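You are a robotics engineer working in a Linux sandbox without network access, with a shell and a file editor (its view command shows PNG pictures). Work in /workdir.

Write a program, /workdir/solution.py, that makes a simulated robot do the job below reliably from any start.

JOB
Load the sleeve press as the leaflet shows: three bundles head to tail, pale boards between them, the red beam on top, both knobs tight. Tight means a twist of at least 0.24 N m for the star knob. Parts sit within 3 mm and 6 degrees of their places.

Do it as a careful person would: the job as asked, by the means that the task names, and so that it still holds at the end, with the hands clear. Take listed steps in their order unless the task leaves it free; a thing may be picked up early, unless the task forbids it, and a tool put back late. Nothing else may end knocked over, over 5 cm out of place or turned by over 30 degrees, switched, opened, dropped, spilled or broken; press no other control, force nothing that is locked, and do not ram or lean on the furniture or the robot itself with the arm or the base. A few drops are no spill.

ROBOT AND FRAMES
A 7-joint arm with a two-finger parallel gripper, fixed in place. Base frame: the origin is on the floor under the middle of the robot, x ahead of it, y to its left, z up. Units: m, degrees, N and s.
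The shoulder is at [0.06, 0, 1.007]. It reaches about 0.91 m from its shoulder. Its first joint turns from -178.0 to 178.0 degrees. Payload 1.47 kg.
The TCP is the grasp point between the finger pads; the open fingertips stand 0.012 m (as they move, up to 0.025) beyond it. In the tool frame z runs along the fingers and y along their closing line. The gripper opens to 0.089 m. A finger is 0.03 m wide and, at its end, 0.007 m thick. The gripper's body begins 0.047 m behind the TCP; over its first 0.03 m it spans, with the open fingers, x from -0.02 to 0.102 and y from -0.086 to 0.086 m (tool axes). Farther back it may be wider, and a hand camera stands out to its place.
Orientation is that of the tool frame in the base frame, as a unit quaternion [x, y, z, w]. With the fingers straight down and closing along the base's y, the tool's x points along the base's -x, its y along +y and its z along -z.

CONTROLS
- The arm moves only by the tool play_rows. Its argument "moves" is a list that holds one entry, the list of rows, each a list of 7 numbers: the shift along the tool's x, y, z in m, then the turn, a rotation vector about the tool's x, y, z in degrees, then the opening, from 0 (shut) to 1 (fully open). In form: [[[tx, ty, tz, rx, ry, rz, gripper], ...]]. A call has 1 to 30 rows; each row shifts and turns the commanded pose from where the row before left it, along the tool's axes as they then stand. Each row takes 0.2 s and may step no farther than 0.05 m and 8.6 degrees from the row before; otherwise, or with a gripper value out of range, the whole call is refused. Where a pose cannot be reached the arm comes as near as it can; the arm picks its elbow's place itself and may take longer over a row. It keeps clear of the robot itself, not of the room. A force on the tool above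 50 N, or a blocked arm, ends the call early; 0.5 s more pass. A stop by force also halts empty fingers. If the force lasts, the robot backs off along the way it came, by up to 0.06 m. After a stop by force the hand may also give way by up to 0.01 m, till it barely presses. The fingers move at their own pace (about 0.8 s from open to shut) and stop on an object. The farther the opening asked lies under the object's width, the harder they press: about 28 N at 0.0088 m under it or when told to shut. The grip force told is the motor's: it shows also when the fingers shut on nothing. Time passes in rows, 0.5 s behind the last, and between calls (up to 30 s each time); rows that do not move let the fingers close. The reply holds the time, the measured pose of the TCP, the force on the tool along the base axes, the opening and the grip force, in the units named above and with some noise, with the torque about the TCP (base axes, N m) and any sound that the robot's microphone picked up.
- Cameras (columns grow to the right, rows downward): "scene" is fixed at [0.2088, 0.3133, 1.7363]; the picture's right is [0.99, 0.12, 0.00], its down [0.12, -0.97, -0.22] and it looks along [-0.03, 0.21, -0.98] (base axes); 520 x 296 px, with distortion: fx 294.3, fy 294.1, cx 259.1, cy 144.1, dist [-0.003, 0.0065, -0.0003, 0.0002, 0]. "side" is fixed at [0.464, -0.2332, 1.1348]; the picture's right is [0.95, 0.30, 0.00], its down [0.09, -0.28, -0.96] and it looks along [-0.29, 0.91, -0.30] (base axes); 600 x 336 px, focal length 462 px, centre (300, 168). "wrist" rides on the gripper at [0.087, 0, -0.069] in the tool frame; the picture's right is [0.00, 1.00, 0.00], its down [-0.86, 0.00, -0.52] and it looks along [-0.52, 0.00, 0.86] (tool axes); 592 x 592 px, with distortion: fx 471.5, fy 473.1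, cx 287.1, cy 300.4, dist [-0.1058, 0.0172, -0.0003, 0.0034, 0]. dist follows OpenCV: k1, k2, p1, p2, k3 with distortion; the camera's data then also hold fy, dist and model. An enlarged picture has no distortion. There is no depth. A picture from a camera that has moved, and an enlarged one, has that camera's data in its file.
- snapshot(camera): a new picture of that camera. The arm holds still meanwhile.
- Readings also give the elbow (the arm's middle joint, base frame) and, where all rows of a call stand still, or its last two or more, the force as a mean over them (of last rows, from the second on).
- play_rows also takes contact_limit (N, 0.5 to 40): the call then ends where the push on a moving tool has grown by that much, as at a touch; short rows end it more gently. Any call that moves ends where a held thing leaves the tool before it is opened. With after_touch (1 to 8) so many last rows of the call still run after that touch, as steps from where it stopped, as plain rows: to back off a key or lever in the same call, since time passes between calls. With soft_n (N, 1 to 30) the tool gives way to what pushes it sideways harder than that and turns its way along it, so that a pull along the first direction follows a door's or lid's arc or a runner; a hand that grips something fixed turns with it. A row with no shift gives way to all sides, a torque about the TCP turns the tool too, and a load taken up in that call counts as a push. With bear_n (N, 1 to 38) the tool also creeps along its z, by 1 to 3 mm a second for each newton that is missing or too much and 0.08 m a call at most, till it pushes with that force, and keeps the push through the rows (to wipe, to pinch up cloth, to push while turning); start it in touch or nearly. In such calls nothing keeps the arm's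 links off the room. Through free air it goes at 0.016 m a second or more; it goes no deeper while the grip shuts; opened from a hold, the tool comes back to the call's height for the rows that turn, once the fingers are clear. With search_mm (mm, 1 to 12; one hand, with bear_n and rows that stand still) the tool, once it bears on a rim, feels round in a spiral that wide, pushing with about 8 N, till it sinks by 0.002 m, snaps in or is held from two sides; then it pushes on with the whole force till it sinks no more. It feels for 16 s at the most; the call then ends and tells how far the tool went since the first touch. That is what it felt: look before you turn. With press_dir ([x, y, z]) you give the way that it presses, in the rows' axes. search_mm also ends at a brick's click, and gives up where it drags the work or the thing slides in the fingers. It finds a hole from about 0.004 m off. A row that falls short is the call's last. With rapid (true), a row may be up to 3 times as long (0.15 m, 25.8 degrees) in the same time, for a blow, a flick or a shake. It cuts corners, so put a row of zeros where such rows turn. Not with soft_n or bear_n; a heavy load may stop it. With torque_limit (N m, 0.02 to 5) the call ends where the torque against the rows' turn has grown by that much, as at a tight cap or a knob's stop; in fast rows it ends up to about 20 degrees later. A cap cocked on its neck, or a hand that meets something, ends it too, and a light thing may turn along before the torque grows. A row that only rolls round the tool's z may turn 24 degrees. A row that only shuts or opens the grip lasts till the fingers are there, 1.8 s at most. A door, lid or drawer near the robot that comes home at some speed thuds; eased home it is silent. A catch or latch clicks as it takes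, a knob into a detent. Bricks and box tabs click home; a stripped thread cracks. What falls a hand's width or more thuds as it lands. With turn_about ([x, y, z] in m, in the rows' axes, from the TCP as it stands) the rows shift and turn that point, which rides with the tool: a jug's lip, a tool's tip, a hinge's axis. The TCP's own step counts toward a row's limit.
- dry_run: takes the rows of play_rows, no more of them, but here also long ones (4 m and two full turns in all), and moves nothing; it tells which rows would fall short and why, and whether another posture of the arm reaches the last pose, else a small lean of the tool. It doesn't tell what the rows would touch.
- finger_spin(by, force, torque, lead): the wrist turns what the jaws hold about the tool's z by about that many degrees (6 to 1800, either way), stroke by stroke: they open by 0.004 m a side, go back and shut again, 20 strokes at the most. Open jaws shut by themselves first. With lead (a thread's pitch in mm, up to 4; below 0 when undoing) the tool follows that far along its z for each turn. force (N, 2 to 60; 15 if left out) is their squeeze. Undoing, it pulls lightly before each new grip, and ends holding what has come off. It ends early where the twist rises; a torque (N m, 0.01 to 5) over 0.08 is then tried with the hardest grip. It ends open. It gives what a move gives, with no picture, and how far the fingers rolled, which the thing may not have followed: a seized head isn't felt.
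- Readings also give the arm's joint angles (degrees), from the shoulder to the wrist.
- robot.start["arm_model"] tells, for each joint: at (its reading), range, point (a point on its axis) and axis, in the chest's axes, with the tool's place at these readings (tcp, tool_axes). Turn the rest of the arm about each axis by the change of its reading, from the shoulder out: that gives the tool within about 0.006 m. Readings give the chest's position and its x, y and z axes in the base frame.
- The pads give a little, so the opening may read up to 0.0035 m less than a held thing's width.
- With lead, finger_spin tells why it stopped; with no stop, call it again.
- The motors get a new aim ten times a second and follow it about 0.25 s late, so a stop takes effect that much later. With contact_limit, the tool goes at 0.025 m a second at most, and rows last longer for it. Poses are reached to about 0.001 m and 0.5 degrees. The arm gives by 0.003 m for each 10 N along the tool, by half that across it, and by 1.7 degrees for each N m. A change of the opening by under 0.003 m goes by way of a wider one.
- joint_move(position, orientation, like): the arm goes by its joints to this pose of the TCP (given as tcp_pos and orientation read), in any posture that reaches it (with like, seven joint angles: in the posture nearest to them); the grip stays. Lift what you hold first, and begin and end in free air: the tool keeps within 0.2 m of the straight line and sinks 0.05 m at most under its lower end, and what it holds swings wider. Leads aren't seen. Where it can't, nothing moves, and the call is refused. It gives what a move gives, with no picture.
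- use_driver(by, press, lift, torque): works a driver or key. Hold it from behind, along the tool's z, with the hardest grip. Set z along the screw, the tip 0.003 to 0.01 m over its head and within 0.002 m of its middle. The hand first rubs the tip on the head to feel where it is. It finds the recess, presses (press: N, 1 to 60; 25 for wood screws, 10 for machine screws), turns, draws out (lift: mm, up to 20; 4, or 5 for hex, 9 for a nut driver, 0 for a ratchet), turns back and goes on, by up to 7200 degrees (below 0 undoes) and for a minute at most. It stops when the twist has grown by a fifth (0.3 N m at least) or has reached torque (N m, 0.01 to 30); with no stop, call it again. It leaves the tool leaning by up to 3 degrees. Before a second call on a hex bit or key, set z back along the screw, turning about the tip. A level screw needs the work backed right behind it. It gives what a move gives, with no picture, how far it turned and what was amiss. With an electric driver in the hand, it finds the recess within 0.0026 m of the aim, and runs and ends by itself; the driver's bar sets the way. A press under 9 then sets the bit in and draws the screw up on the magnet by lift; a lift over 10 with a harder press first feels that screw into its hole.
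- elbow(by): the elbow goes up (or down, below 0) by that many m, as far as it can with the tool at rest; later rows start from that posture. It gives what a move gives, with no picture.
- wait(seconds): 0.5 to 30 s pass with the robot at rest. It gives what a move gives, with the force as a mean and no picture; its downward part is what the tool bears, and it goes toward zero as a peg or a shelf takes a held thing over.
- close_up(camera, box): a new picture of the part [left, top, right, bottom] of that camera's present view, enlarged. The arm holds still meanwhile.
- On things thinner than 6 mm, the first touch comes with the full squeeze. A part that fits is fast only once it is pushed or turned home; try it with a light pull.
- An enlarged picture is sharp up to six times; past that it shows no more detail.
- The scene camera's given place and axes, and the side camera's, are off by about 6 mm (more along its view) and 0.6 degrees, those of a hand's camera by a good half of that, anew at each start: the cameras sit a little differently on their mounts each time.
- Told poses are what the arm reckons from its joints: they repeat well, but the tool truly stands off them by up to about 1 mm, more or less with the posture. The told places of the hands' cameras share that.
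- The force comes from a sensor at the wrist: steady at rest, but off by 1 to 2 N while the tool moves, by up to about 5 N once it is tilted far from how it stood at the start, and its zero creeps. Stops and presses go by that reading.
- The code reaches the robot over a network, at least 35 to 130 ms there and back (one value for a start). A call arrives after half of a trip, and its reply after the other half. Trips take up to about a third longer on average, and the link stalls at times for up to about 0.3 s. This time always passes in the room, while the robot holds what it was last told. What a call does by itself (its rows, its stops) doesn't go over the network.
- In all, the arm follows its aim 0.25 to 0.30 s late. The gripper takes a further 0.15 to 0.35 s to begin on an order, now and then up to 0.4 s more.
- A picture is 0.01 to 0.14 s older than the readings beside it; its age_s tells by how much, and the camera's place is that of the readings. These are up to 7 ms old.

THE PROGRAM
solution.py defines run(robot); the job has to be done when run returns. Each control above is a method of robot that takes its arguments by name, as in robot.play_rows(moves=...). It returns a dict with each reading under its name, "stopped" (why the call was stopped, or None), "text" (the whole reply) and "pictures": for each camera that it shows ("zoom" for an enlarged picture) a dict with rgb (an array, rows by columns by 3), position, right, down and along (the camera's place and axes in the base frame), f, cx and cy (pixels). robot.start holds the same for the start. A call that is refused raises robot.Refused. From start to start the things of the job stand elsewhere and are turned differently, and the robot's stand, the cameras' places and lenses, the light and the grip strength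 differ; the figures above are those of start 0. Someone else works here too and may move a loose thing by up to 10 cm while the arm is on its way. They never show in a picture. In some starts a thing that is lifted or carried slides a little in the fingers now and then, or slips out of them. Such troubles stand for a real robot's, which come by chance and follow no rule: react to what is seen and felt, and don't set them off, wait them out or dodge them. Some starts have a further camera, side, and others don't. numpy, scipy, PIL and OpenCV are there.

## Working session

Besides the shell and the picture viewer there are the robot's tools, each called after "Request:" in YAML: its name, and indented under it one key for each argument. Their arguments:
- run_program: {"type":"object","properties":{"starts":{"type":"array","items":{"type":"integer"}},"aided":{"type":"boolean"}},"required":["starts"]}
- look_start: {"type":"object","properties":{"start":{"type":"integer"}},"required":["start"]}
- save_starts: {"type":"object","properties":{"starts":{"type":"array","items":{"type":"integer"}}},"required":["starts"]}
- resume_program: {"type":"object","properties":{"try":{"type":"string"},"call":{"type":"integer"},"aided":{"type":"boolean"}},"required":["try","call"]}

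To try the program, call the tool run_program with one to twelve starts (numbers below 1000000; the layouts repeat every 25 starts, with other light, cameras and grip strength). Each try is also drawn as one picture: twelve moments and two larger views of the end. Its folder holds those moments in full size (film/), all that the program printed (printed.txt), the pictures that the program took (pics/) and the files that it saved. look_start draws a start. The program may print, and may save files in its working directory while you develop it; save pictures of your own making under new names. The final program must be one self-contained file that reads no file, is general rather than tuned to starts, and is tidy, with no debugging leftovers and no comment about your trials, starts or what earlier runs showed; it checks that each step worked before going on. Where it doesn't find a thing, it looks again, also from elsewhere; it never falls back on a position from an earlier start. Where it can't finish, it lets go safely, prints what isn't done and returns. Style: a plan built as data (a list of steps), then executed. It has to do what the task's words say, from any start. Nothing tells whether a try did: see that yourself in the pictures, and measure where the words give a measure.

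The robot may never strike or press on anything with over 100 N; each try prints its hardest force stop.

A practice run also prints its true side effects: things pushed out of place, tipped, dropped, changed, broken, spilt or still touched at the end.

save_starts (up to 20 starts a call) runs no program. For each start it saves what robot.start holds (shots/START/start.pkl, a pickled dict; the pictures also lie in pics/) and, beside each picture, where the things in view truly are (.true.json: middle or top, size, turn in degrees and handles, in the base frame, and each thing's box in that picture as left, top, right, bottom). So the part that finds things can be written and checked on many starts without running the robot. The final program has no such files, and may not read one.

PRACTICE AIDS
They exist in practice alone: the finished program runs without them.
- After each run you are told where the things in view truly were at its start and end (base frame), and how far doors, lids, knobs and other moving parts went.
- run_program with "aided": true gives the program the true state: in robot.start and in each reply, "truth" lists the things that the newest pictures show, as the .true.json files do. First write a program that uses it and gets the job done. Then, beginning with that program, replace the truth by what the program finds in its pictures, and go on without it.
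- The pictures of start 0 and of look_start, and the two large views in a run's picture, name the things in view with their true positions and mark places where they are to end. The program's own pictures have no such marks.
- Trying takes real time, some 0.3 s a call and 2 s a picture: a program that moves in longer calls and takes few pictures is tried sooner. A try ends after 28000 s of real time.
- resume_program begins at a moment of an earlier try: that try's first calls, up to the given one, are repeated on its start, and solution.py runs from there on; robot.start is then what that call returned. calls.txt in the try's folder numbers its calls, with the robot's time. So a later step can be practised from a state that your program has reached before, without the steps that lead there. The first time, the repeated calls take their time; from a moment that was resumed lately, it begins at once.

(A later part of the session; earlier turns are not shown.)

View /tmp/a.png

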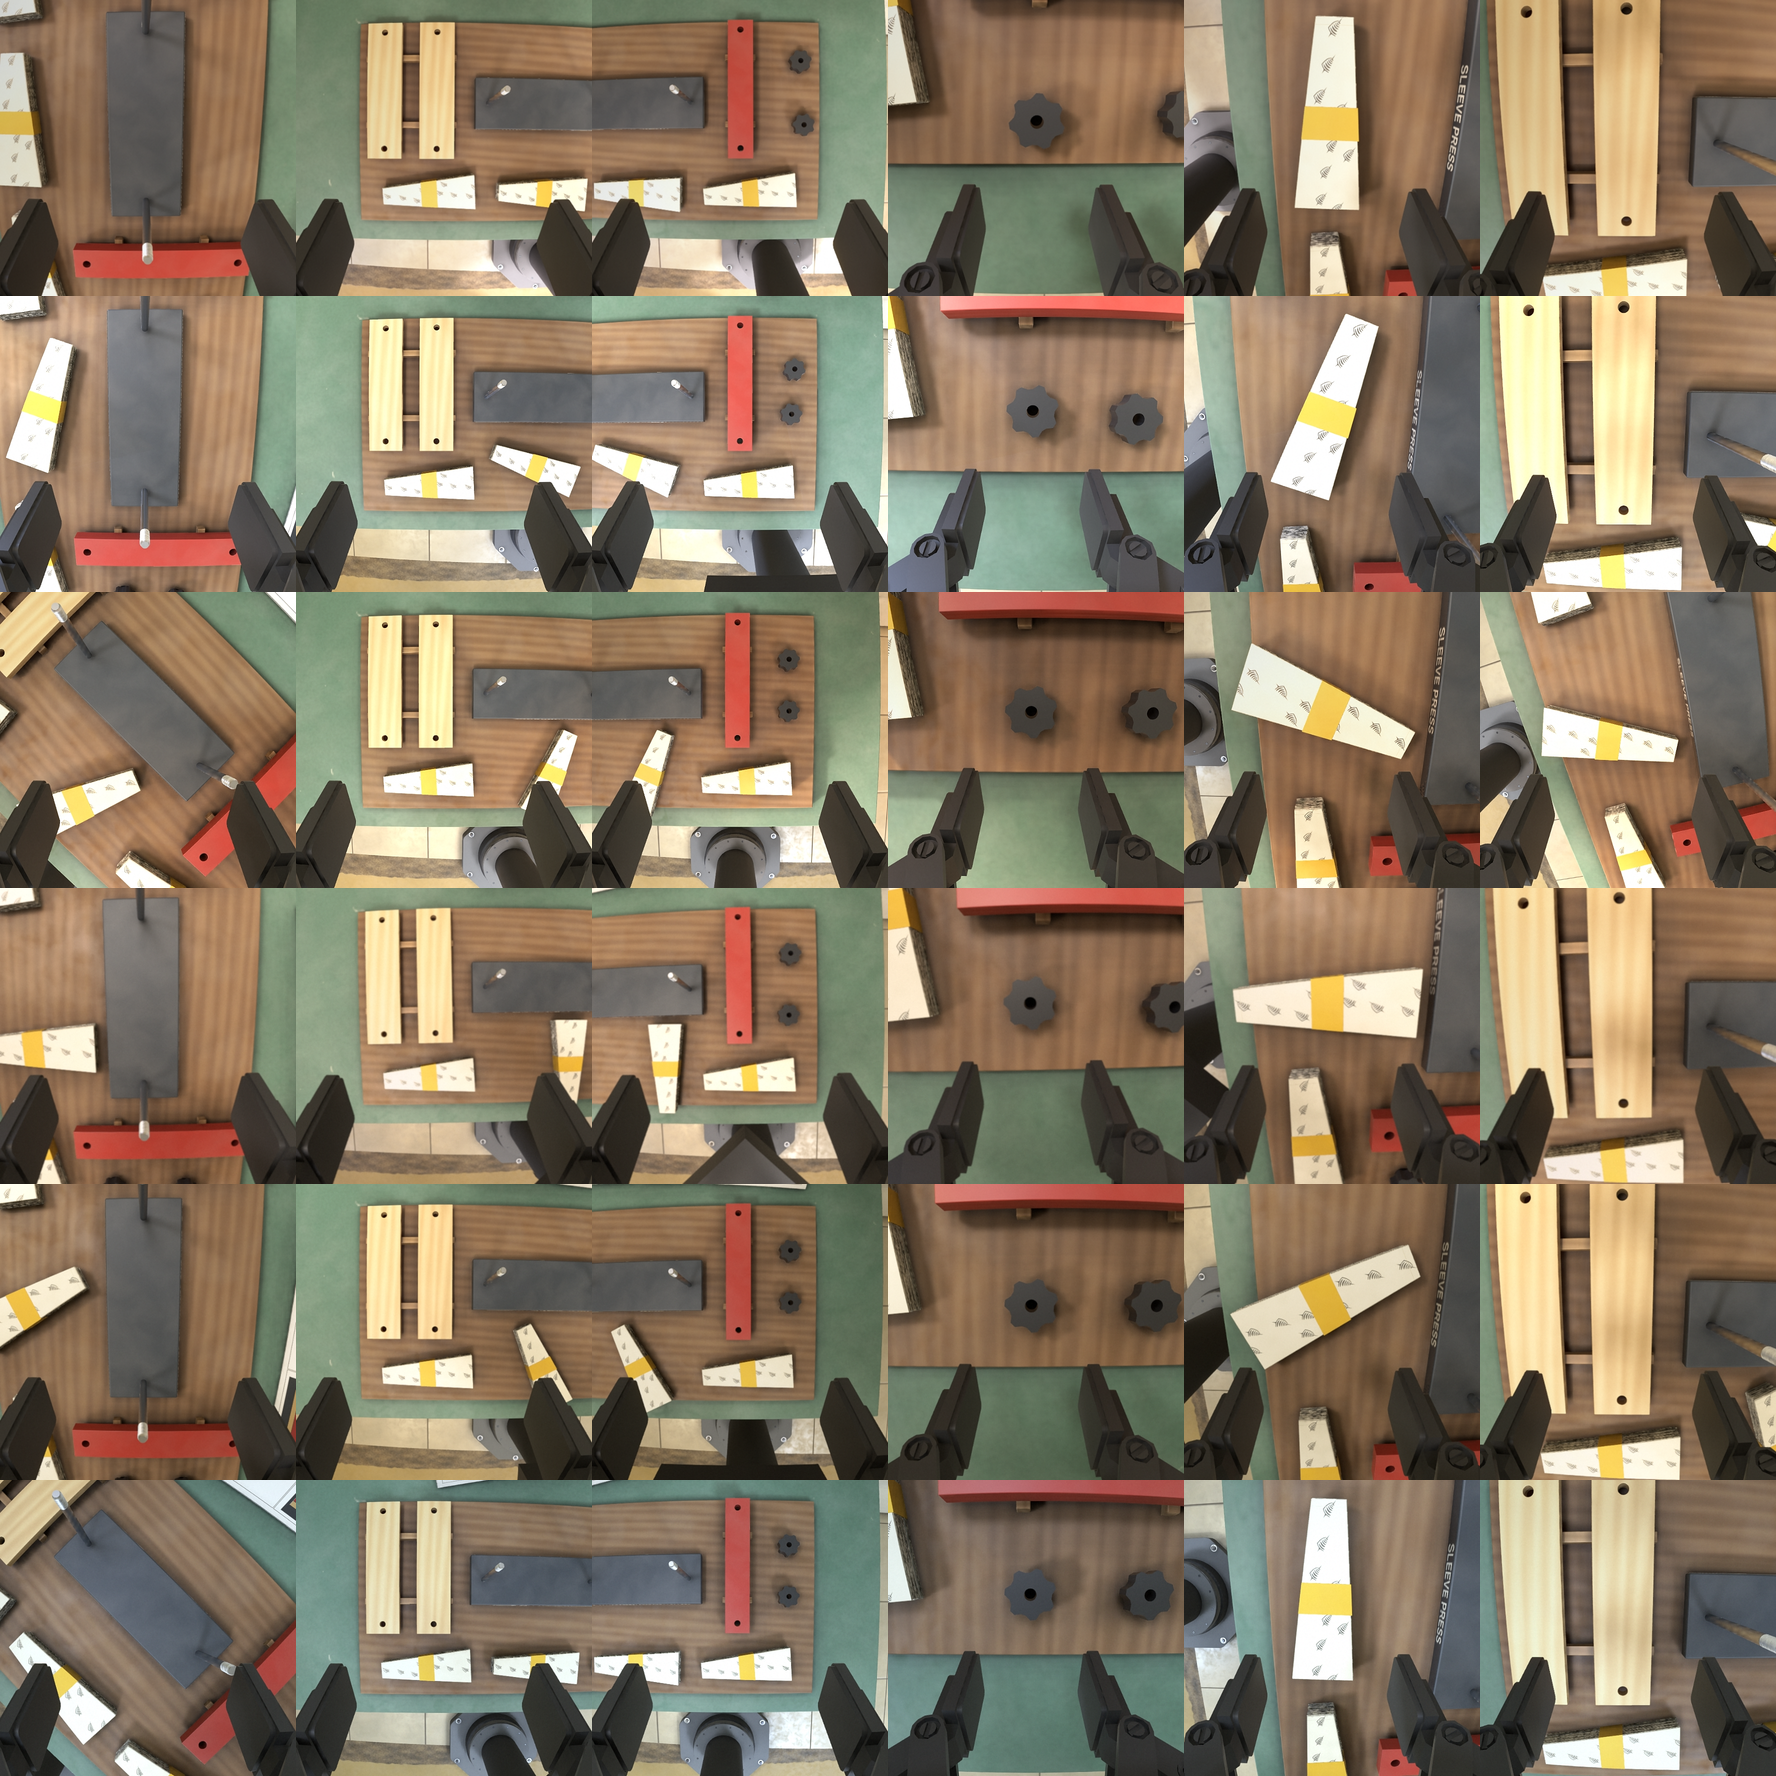

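```bash
cd /workdir; ls; cat lib0.py; cat lib1.py; cat dv.py
```

```text
dv.py
exp.py
lay.py
lib0.py
lib1.py
mont.py
pics
proto1.py
runs
shots
solution.py
start0
import numpy as np, pickle
from scipy.spatial.transform import Rotation as Rot
def down(yaw):
    """tool straight down, tool x along heading yaw (deg)"""
    a=np.radians(yaw); x=np.array([np.cos(a),np.sin(a),0]); z=np.array([0,0,-1.])
    return np.column_stack([x,np.cross(z,x),z])
class Arm:
    def __init__(s,robot):
        s.r=robot; s.last=robot.start; s.g=1.0; s.n=0
    @property
    def p(s): return np.array(s.last['tcp_pos'],float)
    @property
    def R(s): return Rot.from_quat(s.last['orientation']).as_matrix()
    def rows(s,p,R,g=None,step=0.04,turn=8,n=None,p0=None,R0=None):
        p0=s.p if p0 is None else p0; R0=s.R if R0 is None else R0
        g=s.g if g is None else g
        rv=Rot.from_matrix(R0.T@R).as_rotvec()
        n=n or max(1,int(np.ceil(np.linalg.norm(p-p0)/step)),int(np.ceil(np.degrees(np.linalg.norm(rv))/turn)))
        out=[];Rk=R0
        for k in range(n):
            out.append([*map(float,Rk.T@(p-p0)/n),*map(float,np.degrees(rv)/n),float(g)])
            Rk=Rk@Rot.from_rotvec(rv/n).as_matrix()
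        return out
    def play(s,rows,**k):
        for i in range(0,len(rows),30):
            s.last=s.r.play_rows(moves=[rows[i:i+30]],**k)
            if s.last['stopped']: print('STOP',s.last['stopped']);break
        s.g=rows[-1][6]
        return s.last
    def go(s,p,R=None,g=None,step=0.04,turn=8,**k):
        R=s.R if R is None else R
        p=np.array(p,float)
        s.play(s.rows(p,R,g,step,turn),**k)
        print('go err',((s.p-p)*1000).round(1),np.degrees(Rot.from_matrix(s.R@R.T).as_rotvec()).round(2),'F',s.last['contact_force'],'J',s.last['joint angles'],'t',s.last['clock'])
        return s.last
    def save(s,rep,name):
        pickle.dump(dict(rep),open(f'{name}.pkl','wb'))
def kit_from_truth(truth):
    bm=[t for t in truth if t['name']=='red beam'][0]
    yaw=bm['yaw']-90
    a=np.radians(yaw);R=np.array([[np.cos(a),-np.sin(a),0],[np.sin(a),np.cos(a),0],[0,0,1]])
    c=np.array(bm['centre'])-R@[0.175,0.02,0]; c[2]=0
    return yaw,(lambda x,y,z:c+R@[x,y,z])
import cv2
def project(c,P):
    d=np.atleast_2d(P)-c['position']; z=d@c['along']; x=d@c['right']/z; y=d@c['down']/z
    if 'dist' in c:
        k1,k2,p1,p2,k3=c['dist']; r=x*x+y*y; f=1+r*(k1+r*(k2+r*k3))
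        x,y=x*f+2*p1*x*y+p2*(r+2*x*x), y*f+p1*(r+2*y*y)+2*p2*x*y
    return np.c_[c['cx']+c['f']*x,c['cy']+c.get('fy',c['f'])*y]
def zoom(robot,cam,c,P,h):
    u,v=project(c,P)[0]
    H,W=c['rgb'].shape[:2]; hv=h*H/W
    u=np.clip(u,h,W-h); v=np.clip(v,hv,H-hv)
    return robot.close_up(camera=cam,box=[int(u-h),int(v-hv),int(u+h),int(v+hv)])
import numpy as np, pickle, cv2
from scipy.spatial.transform import Rotation as Rot
SH=np.array([0.06,0,1.007]); UP=np.array([0,0,1.])
def wrap(a): return (a+180)%360-180
def Rz(a): return Rot.from_euler('z',a,degrees=True).as_matrix()
def Ry(a): return Rot.from_euler('y',a,degrees=True).as_matrix()
def hand(h,t=0): return Rz(h)@np.diag([1.,-1,-1])@Ry(t)
def tip(w): return np.interp(w,[0,.018,.034,.04,.0547,.0707,.0887],[.0245,.0253,.0247,.024,.0222,.0185,.0123])
def az(p): return np.degrees(np.arctan2(p[1]-SH[1],p[0]-SH[0]))
def stretch(p,R):
    q=p-0.247*R[:,2]-SH; a=q@R[:,2]
    return np.hypot(np.sqrt(q@q-a*a)-0.076,a)
def head(R): return np.degrees(np.arctan2(R[0,1],-R[1,1]))
class Arm:
    def __init__(s,robot):
        s.r=robot; s.last=robot.start; s.g=s.last['grip_width']/0.0887; s.g=min(s.g,1); s.sync()
    @property
    def p(s): return np.array(s.last['tcp_pos'],float)
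    @property
    def R(s): return Rot.from_quat(s.last['orientation']).as_matrix()
    def sync(s): s.cp,s.cR=s.p,s.R
    def play(s,poses,**k):
        for i in range(0,len(poses),30):
            rows=[]
            for p,R,g in poses[i:i+30]:
                rows.append([*map(float,s.cR.T@(p-s.cp)),*map(float,Rot.from_matrix(s.cR.T@R).as_rotvec(degrees=True)),float(g)])
                s.cp,s.cR,s.g=p,R,g
            s.last=s.r.play_rows(moves=[rows],**k)
            ex=[l for l in s.last['text'].split('\n') if l.split(':')[0] not in ('clock','tcp_pos','orientation','contact_force','wrist_torque','grip_width','finger_force','joint angles','elbow','chest position','chest axes','mean force','stops so far',"joints allow a turn about the tool's z of")]
            if ex: print('   !!',' / '.join(ex)[:250])
            if s.last['stopped'] or 'out of reach' in s.last['text']: break
        s.sync()
        return s.last
    def path(s,p,R,step=0.03,turn=7):
        p0,R0=s.cp,s.cR
        h0,h1=head(R0),head(R); a0=az(p0); a1=a0+wrap(az(p)-a0)
        dh=(a1+wrap(h1-a1))-(a0+wrap(h0-a0))
        L0,L1=Rz(-h0)@R0,Rz(-h1)@R; rv=Rot.from_matrix(L0.T@L1).as_rotvec()
        n=max(1,int(np.ceil(np.linalg.norm(p-p0)/step)),int(np.ceil(np.hypot(dh,np.degrees(np.linalg.norm(rv)))/turn)))
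        return [(p0+(p-p0)*k/n,Rz(h0+dh*k/n)@L0@Rot.from_rotvec(rv*k/n).as_matrix(),s.g) for k in range(1,n+1)]
    def go(s,p,R=None,g=None,step=0.03,turn=7,still=1,tag='',**k):
        R=s.cR if R is None else R; p=np.array(p,float)
        if g is not None: s.g=g
        P=s.path(p,R,step,turn)
        s.play(P+[P[-1]]*still,**k)
        s.show(tag,p,R)
        return s.last
    def exact(s,p,R=None,g=None,tag=''):
        R=s.cR if R is None else R; p=np.array(p,float)
        s.go(p,R,g,still=2,tag=tag)
        for _ in range(3):
            if np.linalg.norm(s.p-p)<0.00035 and Rot.from_matrix(s.R@R.T).magnitude()<np.radians(.3): break
            s.go(p,R,still=2,tag='  fix')
    def show(s,tag,p=None,R=None):
        p=s.cp if p is None else p; R=s.cR if R is None else R; l=s.last
        print(tag,'t',l['clock'],'z',l['tcp_pos'][2],'e',((s.p-p)*1000).round(1),np.degrees(Rot.from_matrix(s.R@R.T).as_rotvec()).round(1),'F',l['contact_force'],l['wrist_torque'],'w',l['grip_width'],l['finger_force'],'J',np.round(l['joint angles']).astype(int),'S',round(stretch(s.p,s.R),3))
    def grip(s,g,n=2):
        s.play([(s.cp,s.cR,g)]*n); s.show('grip')
def kit_from_truth(truth):
    bm=[t for t in truth if t['name']=='red beam'][0]
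    yaw=bm['yaw']-90
    R=Rz(yaw)
    c=np.array(bm['centre'])-R@[0.175,0.02,0]; c[2]=0
    return yaw,(lambda x,y,z:c+R@[x,y,z])
import json,numpy as np,cv2
from lib0 import *
def loadpic(f):
    c=json.load(open(f[:-4]+'.json'))
    for k in ('position','right','down','along','dist'):
        if k in c: c[k]=np.array(c[k],float)
    c['rgb']=cv2.imread(f)[:,:,::-1].copy()
    return c
```

```bash
cd /workdir; cat proto1.py; cat solution.py | tail -n +100; cat exp.py; cat lay.py; python3 lay.py
```

```text
def grasp_pose(c,zlow,h,t,off,w):
    """c: centre xy; lowest finger corner at zlow; pad contact off along heading"""
    R=hand(h,t); s,co=np.sin(np.radians(t)),np.cos(np.radians(t))
    p=np.array([c[0],c[1],zlow+tip(w)*co+0.015*s])+Rz(h)[:,0]*(off-(tip(w)-0.006)*s)
    return p,R
def truth(robot,name,cam='side'):
    r=robot.snapshot(camera=cam); out=[t for t in r['truth'] if name in t['name']]
    print('   truth',[(t['centre'],t['yaw'],t['tilt']) for t in out]); return out
def run(robot):
    A=Arm(robot)
    yaw,K=kit_from_truth(robot.start['truth'])
    def pick(*a,**k):
        for i in range(3):
            pick1(*a,**k)
            A.go([*A.cp[:2],a[6] if len(a)>6 else 0.92],tag='up')
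            if A.last['grip_width']>0.02 and not A.last['stopped']: return
    def pick1(c,zlow,h,t,off,w,hover=0.92,name=None):
        p,R=grasp_pose(c,zlow,h,t,off,w)
        A.go([*p[:2],hover],R,g=min(1,(w+0.018)/0.0887),tag='hover')
        for z in (hover,p[2]+0.035,p[2]+0.035):
            r=robot.snapshot(camera='wrist')
            if name:
                o=min([t for t in r['truth'] if name in t['name']],key=lambda t:np.linalg.norm(np.array(t['centre'])[:2]-c[:2]))
                h=h+(o['yaw']-h+90)%180-90 if name!='knob' else h+(o['yaw']-h+22.5)%45-22.5
                p,R=grasp_pose(o['centre'],zlow,h,t,off,w)
            A.go([*p[:2],z],R)
        A.go(p,R,step=0.005,contact_limit=6,tag='down')
        A.grip(0); robot.snapshot(camera='wrist')
        A.go(p+UP*0.01,step=0.004,tag='lift'); return p
    def place(c,zlow,h,t,off,w,hover=0.92,slow=0.012):
        p,R=grasp_pose(c,zlow,h,t,off,w)
        A.go([*A.cp[:2],hover],tag='up')
        A.go([*p[:2],hover],R,tag='carry'); robot.snapshot(camera='wrist')
        A.exact(p+UP*slow,R,tag='pre'); A.go(p-UP*0.002,R,step=0.004,contact_limit=8,tag='set')
        robot.snapshot(camera='wrist')
        A.grip((w+0.016)/0.0887)
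        A.go([*A.cp[:2],hover],tag='off')
    A.go(K(-0.1,-0.12,0.98),hand(yaw+180,13))
    pick(K(-.19,-.148,0),0.755,yaw+183,13,0,0.047,name='bundle'); place(K(0,0,0),0.771,yaw+180,13,0,0.047); truth(robot,'bundle')
    pick(K(-.177,.02,0),0.756,yaw+90,20,0.018,0.056,0.88); place(K(0,0,0),0.782,yaw+180,20,0.018,0.056,slow=0.10); truth(robot,'board')
    pick(K(0,-.148,0),0.755,yaw-2,13,0,0.047,name='bundle'); place(K(0,0,0),0.801,yaw+180,13,0,0.047); truth(robot,'bundle')
    A.go(K(-0.15,-0.05,0.92),hand(yaw+90,35))
    pick(K(-.262,.02,0),0.756,yaw+90,35,0,0.056,0.84); place(K(-.177,.02,0),0.756,yaw+90,35,0,0.056,0.80); truth(robot,'board')
    pick(K(-.177,.02,0),0.756,yaw+90,20,0.018,0.056,0.82); place(K(0,0,0),0.812,yaw+180,20,0.018,0.056,slow=0.07); truth(robot,'board')
    pick(K(.19,-.148,0),0.755,yaw+184,13,0,0.047,name='bundle'); place(K(0,0,0),0.831,yaw+180,13,0,0.047); truth(robot,'bundle')
    pick(K(.175,.02,0),0.756,yaw+90,20,0.018,0.040); place(K(0,0,0),0.842,yaw+180,20,0.018,0.040,slow=0.04); truth(robot,'beam')
    pick(K(.260,-.03,0),0.760,yaw+180,0,0,0.036,name='knob')
    A.go([*A.cp[:2],0.925]); A.exact(K(0.095,0,0.915),hand(yaw+90)); robot.snapshot(camera='wrist')
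def ex(r): return ' / '.join(l for l in r['text'].split('\n') if l.split(':')[0] not in ('clock','tcp_pos','orientation','contact_force','wrist_torque','grip_width','finger_force','joint angles','elbow','chest position','chest axes','mean force',"joints allow a turn about the tool's z of"))
def kn(robot,cam='side'):
    r=robot.snapshot(camera=cam)
    print('   ',' | '.join(f"{t['name'].split()[-1][:3]} {round(t['centre'][0]*1000)} {round(t['centre'][1]*1000)} {round(t['centre'][2]*1000)} {t['yaw']:.0f}" for t in sorted(r['truth'],key=lambda t:(t['name'][:4]=='star',round(t['centre'][2],2),t['centre'][0])) if t['centre'][2]>0.77 and t['name'][:4] not in ('iron','pres'))); return r['truth']
import json,glob,pickle,numpy as np
for s in range(25):
    th={}
    for f in glob.glob(f'shots/{s}/pics/*.true.json'):
        for t in json.load(open(f))['things']: th[(t['name'],tuple(t['centre']))]=t
    th=list(th.values())
    d=pickle.load(open(f'shots/{s}/start.pkl','rb'))
    bm=[t for t in th if t['name']=='red beam'][0]
    yaw=bm['yaw']-90
    a=np.radians(yaw);R=np.array([[np.cos(a),np.sin(a)],[-np.sin(a),np.cos(a)]])
    c=np.array(bm['centre'][:2])-R.T@[0.175,0.02]
    print(s,'bed',c.round(3),yaw,bm['centre'][2],'sh',np.round(R@(np.array([0.06,0])-c),3),'tcp',d['tcp_pos'],d['joint angles'],d['chest position'][2],list(d['pictures']), d['pictures']['wrist']['rgb'].shape[:2], d['pictures']['scene']['rgb'].shape[:2], d['pictures']['wrist']['f'])
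    print('    ',' | '.join(f"{t['name'].split()[-1]} {np.round(R@(np.array(t['centre'][:2])-c)*1000).astype(int)} {(t['yaw']-yaw+180)%360-180:.0f}" for t in sorted(th,key=lambda t:t['name'])))
0 bed [0.293 0.605] -45.0 0.77 sh [ 0.263 -0.592] tcp [0.0714, 0.4681, 1.0219] [87.6, -1.9, 1.0, 110.1, 0.0, 71.9, -91.4] 1.0069 ['scene', 'wrist', 'side'] (592, 592) (296, 520) 471.5
     bed [0 0] 0 | board [-262   20] 90 | board [-177   20] 90 | board [  0 -30] 0 | beam [175  20] 90 | knob [260 -29] 0 | knob [261  68] 8 | bundle [-190 -148] 3 | bundle [   0 -148] -2 | bundle [ 190 -148] 4
1 bed [0.585 0.32 ] -90.0 0.77 sh [ 0.32  -0.525] tcp [0.3947, 0.1481, 1.0423] [72.6, -29.8, -38.8, 125.5, -18.5, 79.1, -138.7] 1.0072 ['scene', 'wrist', 'side'] (592, 592) (296, 520) 471.5
     bed [0 0] 0 | board [-262   20] 90 | board [-177   20] 90 | board [  0 -30] 0 | beam [175  20] 90 | knob [277 -37] 66 | knob [272  66] -46 | bundle [-190 -148] 3 | bundle [   0 -148] -2 | bundle [ 190 -148] 4
2 bed [0.535 0.32 ] -90.0 0.77 sh [ 0.32  -0.475] tcp [0.3244, 0.3767, 1.0939] [54.2, -3.4, 0.7, 100.0, 0.0, 83.4, -125.1] 1.007 ['scene', 'wrist', 'side'] (592, 592) (296, 520) 471.5
     bed [0 0] 0 | board [-262   20] 90 | board [-177   20] 90 | board [  0 -30] 0 | beam [175  20] 90 | knob [260 -30] 0 | knob [265  44] 33 | bundle [-190 -148] 3 | bundle [ -10 -118] -20 | bundle [ 190 -148] 4
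3 bed [0.223 0.534] -45.0 0.77 sh [ 0.262 -0.493] tcp [0.4822, 0.2149, 1.0017] [26.1, -0.4, 0.9, 111.5, 0.0, 68.9, -153.0] 1.0068 ['scene', 'wrist', 'side'] (592, 592) (296, 520) 471.5
     board [-262   20] 90 | board [-177   20] 90 | beam [175  20] 90 | knob [274 -11] -58 | knob [259  55] 0 | bundle [-191 -148] 3 | bundle [   7 -124] -35 | bundle [ 189 -148] 4
4 bed [0.535 0.27 ] -90.0 0.77 sh [ 0.27  -0.475] tcp [0.3738, 0.2732, 1.0776] [44.3, -12.2, -2.9, 111.7, -0.6, 80.6, -138.5] 1.007 ['scene', 'wrist', 'side'] (592, 592) (296, 520) 471.5
     bed [0 0] 0 | board [-262   20] 90 | board [-177   20] 90 | board [  0 -30] 0 | beam [175  20] 90 | knob [260 -30] 0 | knob [260  55] 0 | bundle [-190 -148] 3 | bundle [   0 -148] -2 | bundle [ 190 -148] 4
5 bed [0.329 0.499] -45.0 0.77 sh [ 0.162 -0.543] tcp [0.4155, 0.0578, 1.0878] [82.7, -43.8, -48.6, 117.3, -31.3, 94.3, -139.2] 1.0071 ['scene', 'wrist', 'side'] (592, 592) (296, 520) 471.5
     board [-262   20] 90 | board [-177   20] 90 | beam [175  20] 90 | knob [260 -31] 0 | knob [260  55] 0 | bundle [-190 -148] 3 | bundle [ -13 -130] -26 | bundle [ 190 -148] 4
6 bed [0.258 0.57 ] -45.0 0.77 sh [ 0.263 -0.543] tcp [-0.1405, 0.5117, 1.0573] [110.9, 14.3, 0.5, 84.2, -0.1, 81.5, -68.5] 1.0071 ['scene', 'wrist', 'side'] (592, 592) (296, 520) 471.5
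     board [-262   20] 90 | board [-177   20] 90 | beam [175  20] 90 | knob [244 -10] 40 | knob [263  67] 52 | bundle [-190 -148] 3 | bundle [  66 -154] 93 | bundle [ 191 -148] 4
7 bed [0.364 0.605] -45.0 0.77 sh [ 0.212 -0.643] tcp [0.3675, 0.1344, 1.0168] [65.4, -34.4, -33.2, 134.3, -18.6, 76.3, -138.4] 1.0067 ['scene', 'wrist', 'side'] (592, 592) (296, 520) 471.5
     board [-262   20] 90 | board [-177   20] 90 | beam [175  20] 90 | knob [260 -29] 0 | knob [260  55] 0 | bundle [-190 -148] 3 | bundle [  24 -135] -113 | bundle [ 190 -148] 4
8 bed [0.364 0.605] -45.0 0.77 sh [ 0.212 -0.643] tcp [0.3954, 0.3591, 1.0411] [46.4, 2.3, 0.6, 102.1, 0.0, 75.6, -133.0] 1.0069 ['scene', 'wrist', 'side'] (592, 592) (296, 520) 471.5
     bed [0 0] 0 | board [-262   20] 90 | board [-177   20] 90 | board [  0 -30] 0 | beam [175  20] 90 | knob [260 -29] 0 | knob [260  55] 0 | bundle [-190 -148] 3 | bundle [   0 -148] -2 | bundle [ 190 -148] 4
9 bed [0.364 0.534] -45.0 0.77 sh [ 0.162 -0.592] tcp [-0.0121, 0.3778, 1.0946] [99.7, -17.9, 0.9, 114.2, 0.3, 83.7, -79.4] 1.0071 ['scene', 'wrist', 'side'] (592, 592) (296, 520) 471.5
     board [-262   20] 90 | board [-177   20] 90 | beam [175  20] 90 | knob [242 -22] -99 | knob [260  55] 0 | bundle [-191 -148] 3 | bundle [  -1 -126] -8 | bundle [ 190 -148] 4
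10 bed [0.329 0.499] -45.0 0.77 sh [ 0.162 -0.543] tcp [0.2038, 0.3215, 1.0079] [67.1, -24.2, -1.1, 133.7, -0.4, 70.6, -113.7] 1.007 ['scene', 'wrist', 'side'] (592, 592) (296, 520) 471.5
     bed [0 0] 0 | board [-262   20] 90 | board [-177   20] 90 | board [  0 -30] 0 | beam [175  20] 90 | knob [260 -31] 0 | knob [260  55] 0 | bundle [-190 -148] 3 | bundle [   0 -148] -2 | bundle [ 190 -148] 4
11 bed [0.223 0.534] -45.0 0.77 sh [ 0.262 -0.493] tcp [0.0617, 0.4711, 1.0002] [89.5, -0.9, 0.3, 112.5, 0.0, 68.4, -90.2] 1.0071 ['scene', 'wrist', 'side'] (592, 592) (296, 520) 471.5
     bed [0 0] 0 | board [-262   20] 90 | board [-177   20] 90 | board [  0 -29] 0 | beam [175  20] 90 | knob [259 -30] 0 | knob [259  55] 0 | bundle [-191 -148] 3 | bundle [   0 -148] -2 | bundle [ 189 -148] 4
12 bed [0.293 0.534] -45.0 0.77 sh [ 0.212 -0.542] tcp [0.4717, 0.25, 0.9997] [22.6, 1.2, 8.8, 110.1, -0.3, 68.7, -148.4] 1.0069 ['scene', 'wrist', 'side'] (592, 592) (296, 520) 471.5
     bed [0 0] 0 | board [-262   20] 90 | board [-177   20] 90 | board [  0 -29] 0 | beam [175  20] 90 | knob [253 -46] 156 | knob [239  50] -66 | bundle [-191 -148] 3 | bundle [  19 -148] 55 | bundle [ 190 -148] 4
13 bed [0.258 0.57 ] -45.0 0.77 sh [ 0.263 -0.543] tcp [-0.1032, 0.447, 1.0367] [109.7, -0.7, 0.3, 106.2, 0.0, 74.4, -70.0] 1.007 ['scene', 'wrist', 'side'] (592, 592) (296, 520) 471.5
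     board [-262   20] 90 | board [-177   20] 90 | beam [175  20] 90 | knob [266 -16] -73 | knob [261  55] 0 | bundle [-190 -148] 3 | bundle [   0 -148] -2 | bundle [ 191 -148] 4
14 bed [0.535 0.27 ] -90.0 0.77 sh [ 0.27  -0.475] tcp [0.3849, 0.2571, 1.0548] [42.0, -12.6, -3.2, 115.8, -0.7, 76.8, -141.1] 1.0071 ['scene', 'wrist', 'side'] (592, 592) (296, 520) 471.5
     bed [0 0] 0 | board [-262   20] 90 | board [-177   20] 90 | board [  0 -30] 0 | beam [175  20] 90 | knob [260 -30] 0 | knob [260  55] 0 | bundle [-190 -148] 3 | bundle [   0 -148] -2 | bundle [ 190 -148] 4
15 bed [0.329 0.57 ] -45.0 0.77 sh [ 0.212 -0.593] tcp [0.0445, 0.4497, 1.0851] [91.7, -5.6, 0.3, 103.7, 0.0, 81.9, -88.1] 1.007 ['scene', 'wrist', 'side'] (592, 592) (296, 520) 471.5
     bed [ 0 -1] 0 | board [-262   20] 90 | board [-177   20] 90 | board [  0 -30] 0 | beam [175  20] 90 | knob [241 -49] -33 | knob [261  43] -9 | bundle [-190 -148] 3 | bundle [   0 -148] -2 | bundle [ 191 -148] 4
16 bed [0.329 0.57 ] -45.0 0.77 sh [ 0.212 -0.593] tcp [0.3277, 0.3495, 1.0696] [51.8, -7.6, 0.7, 108.4, 0.1, 79.2, -127.5] 1.0069 ['scene', 'wrist', 'side'] (592, 592) (296, 520) 471.5
     bed [ 0 -1] 0 | board [-262   20] 90 | board [-177   20] 90 | board [  0 -30] 0 | beam [175  20] 90 | knob [260 -31] 0 | knob [248  43] 23 | bundle [-209 -166] -7 | bundle [   0 -148] -2 | bundle [ 191 -148] 4
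17 bed [0.293 0.605] -45.0 0.77 sh [ 0.263 -0.592] tcp [0.408, 0.3248, 1.0482] [42.8, -0.7, 0.2, 104.4, 0.0, 76.3, -137.0] 1.0069 ['scene', 'wrist', 'side'] (592, 592) (296, 520) 471.5
     bed [0 0] 0 | board [-262   20] 90 | board [-177   20] 90 | board [  0 -30] 0 | beam [175  20] 90 | knob [260 -29] 0 | knob [252  42] 102 | bundle [-190 -148] 3 | bundle [   0 -148] -2 | bundle [ 204 -149] -11
18 bed [0.223 0.534] -45.0 0.77 sh [ 0.262 -0.493] tcp [0.3675, 0.3355, 1.0808] [45.8, -4.6, 1.6, 103.4, 0.1, 81.2, -132.6] 1.007 ['scene', 'wrist', 'side'] (592, 592) (296, 520) 471.5
     bed [0 0] 0 | board [-262   20] 90 | board [-177   20] 90 | board [  0 -29] 0 | beam [175  20] 90 | knob [256 -45] -153 | knob [259  55] 0 | bundle [-191 -148] 3 | bundle [  50 -132] 89 | bundle [ 189 -148] 4
19 bed [0.293 0.534] -45.0 0.77 sh [ 0.212 -0.542] tcp [0.2918, 0.3451, 1.0843] [55.1, -12.2, 0.9, 110.6, 0.2, 81.6, -124.1] 1.0071 ['scene', 'wrist', 'side'] (592, 592) (296, 520) 471.5
     bed [0 0] 0 | board [-262   20] 90 | board [-177   20] 90 | board [  0 -29] 0 | beam [175  20] 90 | knob [260 -29] 0 | knob [265  36] -103 | bundle [-191 -148] 3 | bundle [   0 -148] -2 | bundle [ 190 -148] 4
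20 bed [0.535 0.22 ] -90.0 0.77 sh [ 0.22  -0.475] tcp [0.463, -0.005, 1.0129] [81.7, -43.9, -62.5, 121.6, -38.3, 84.0, -147.6] 1.007 ['scene', 'wrist', 'side'] (592, 592) (296, 520) 471.5
     bed [0 0] 0 | board [-262   20] 90 | board [-177   20] 90 | board [  0 -30] 0 | leaflet [ 89 282] -3 | beam [175  20] 90 | knob [260 -30] 0 | knob [260  55] 0 | bundle [-190 -148] 3 | bundle [   3 -138] -64 | bundle [ 190 -148] 4
21 bed [0.399 0.57 ] -45.0 0.77 sh [ 0.163 -0.643] tcp [0.1048, 0.4513, 1.0484] [81.8, -5.0, 2.5, 109.1, 0.2, 75.9, -95.8] 1.0069 ['scene', 'wrist', 'side'] (592, 592) (296, 520) 471.5
     bed [1 0] 0 | board [-262   20] 90 | board [-176   21] 90 | board [  0 -30] 0 | beam [175  20] 90 | knob [261 -30] 0 | knob [261  55] 0 | bundle [-189 -148] 3 | bundle [   0 -148] -2 | bundle [ 191 -148] 4
22 bed [0.329 0.57 ] -45.0 0.77 sh [ 0.212 -0.593] tcp [0.2269, 0.2962, 1.0242] [61.2, -27.1, -0.5, 133.2, -0.2, 73.9, -119.4] 1.007 ['scene', 'wrist', 'side'] (592, 592) (296, 520) 471.5
     bed [ 0 -1] 0 | board [-262   20] 90 | board [-177   20] 90 | board [  0 -30] 0 | beam [175  20] 90 | knob [260 -31] 0 | knob [261  55] 0 | bundle [-190 -148] 3 | bundle [   0 -148] -2 | bundle [ 191 -148] 4
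23 bed [0.258 0.57 ] -45.0 0.77 sh [ 0.263 -0.543] tcp [0.2035, 0.3606, 1.005] [69.3, -17.0, -0.9, 128.1, -0.3, 68.9, -111.4] 1.0071 ['scene', 'wrist', 'side'] (592, 592) (296, 520) 471.5
     bed [ 0 -1] 0 | board [-262   20] 90 | board [-177   20] 90 | board [  0 -30] 0 | beam [175  20] 90 | knob [261 -30] 0 | knob [261  55] 0 | bundle [-190 -148] 3 | bundle [   0 -148] -2 | bundle [ 191 -148] 4
24 bed [0.293 0.605] -45.0 0.77 sh [ 0.263 -0.592] tcp [0.3662, 0.219, 1.0906] [48.8, -20.1, -10.8, 116.4, -3.6, 83.3, -140.8] 1.007 ['scene', 'wrist', 'side'] (592, 592) (296, 520) 471.5
     board [-262   20] 90 | board [-177   20] 90 | beam [175  20] 90 | knob [260 -29] 0 | knob [260  55] 0 | bundle [-190 -148] 3 | bundle [ -15 -149] 60 | bundle [ 190 -148] 4
```

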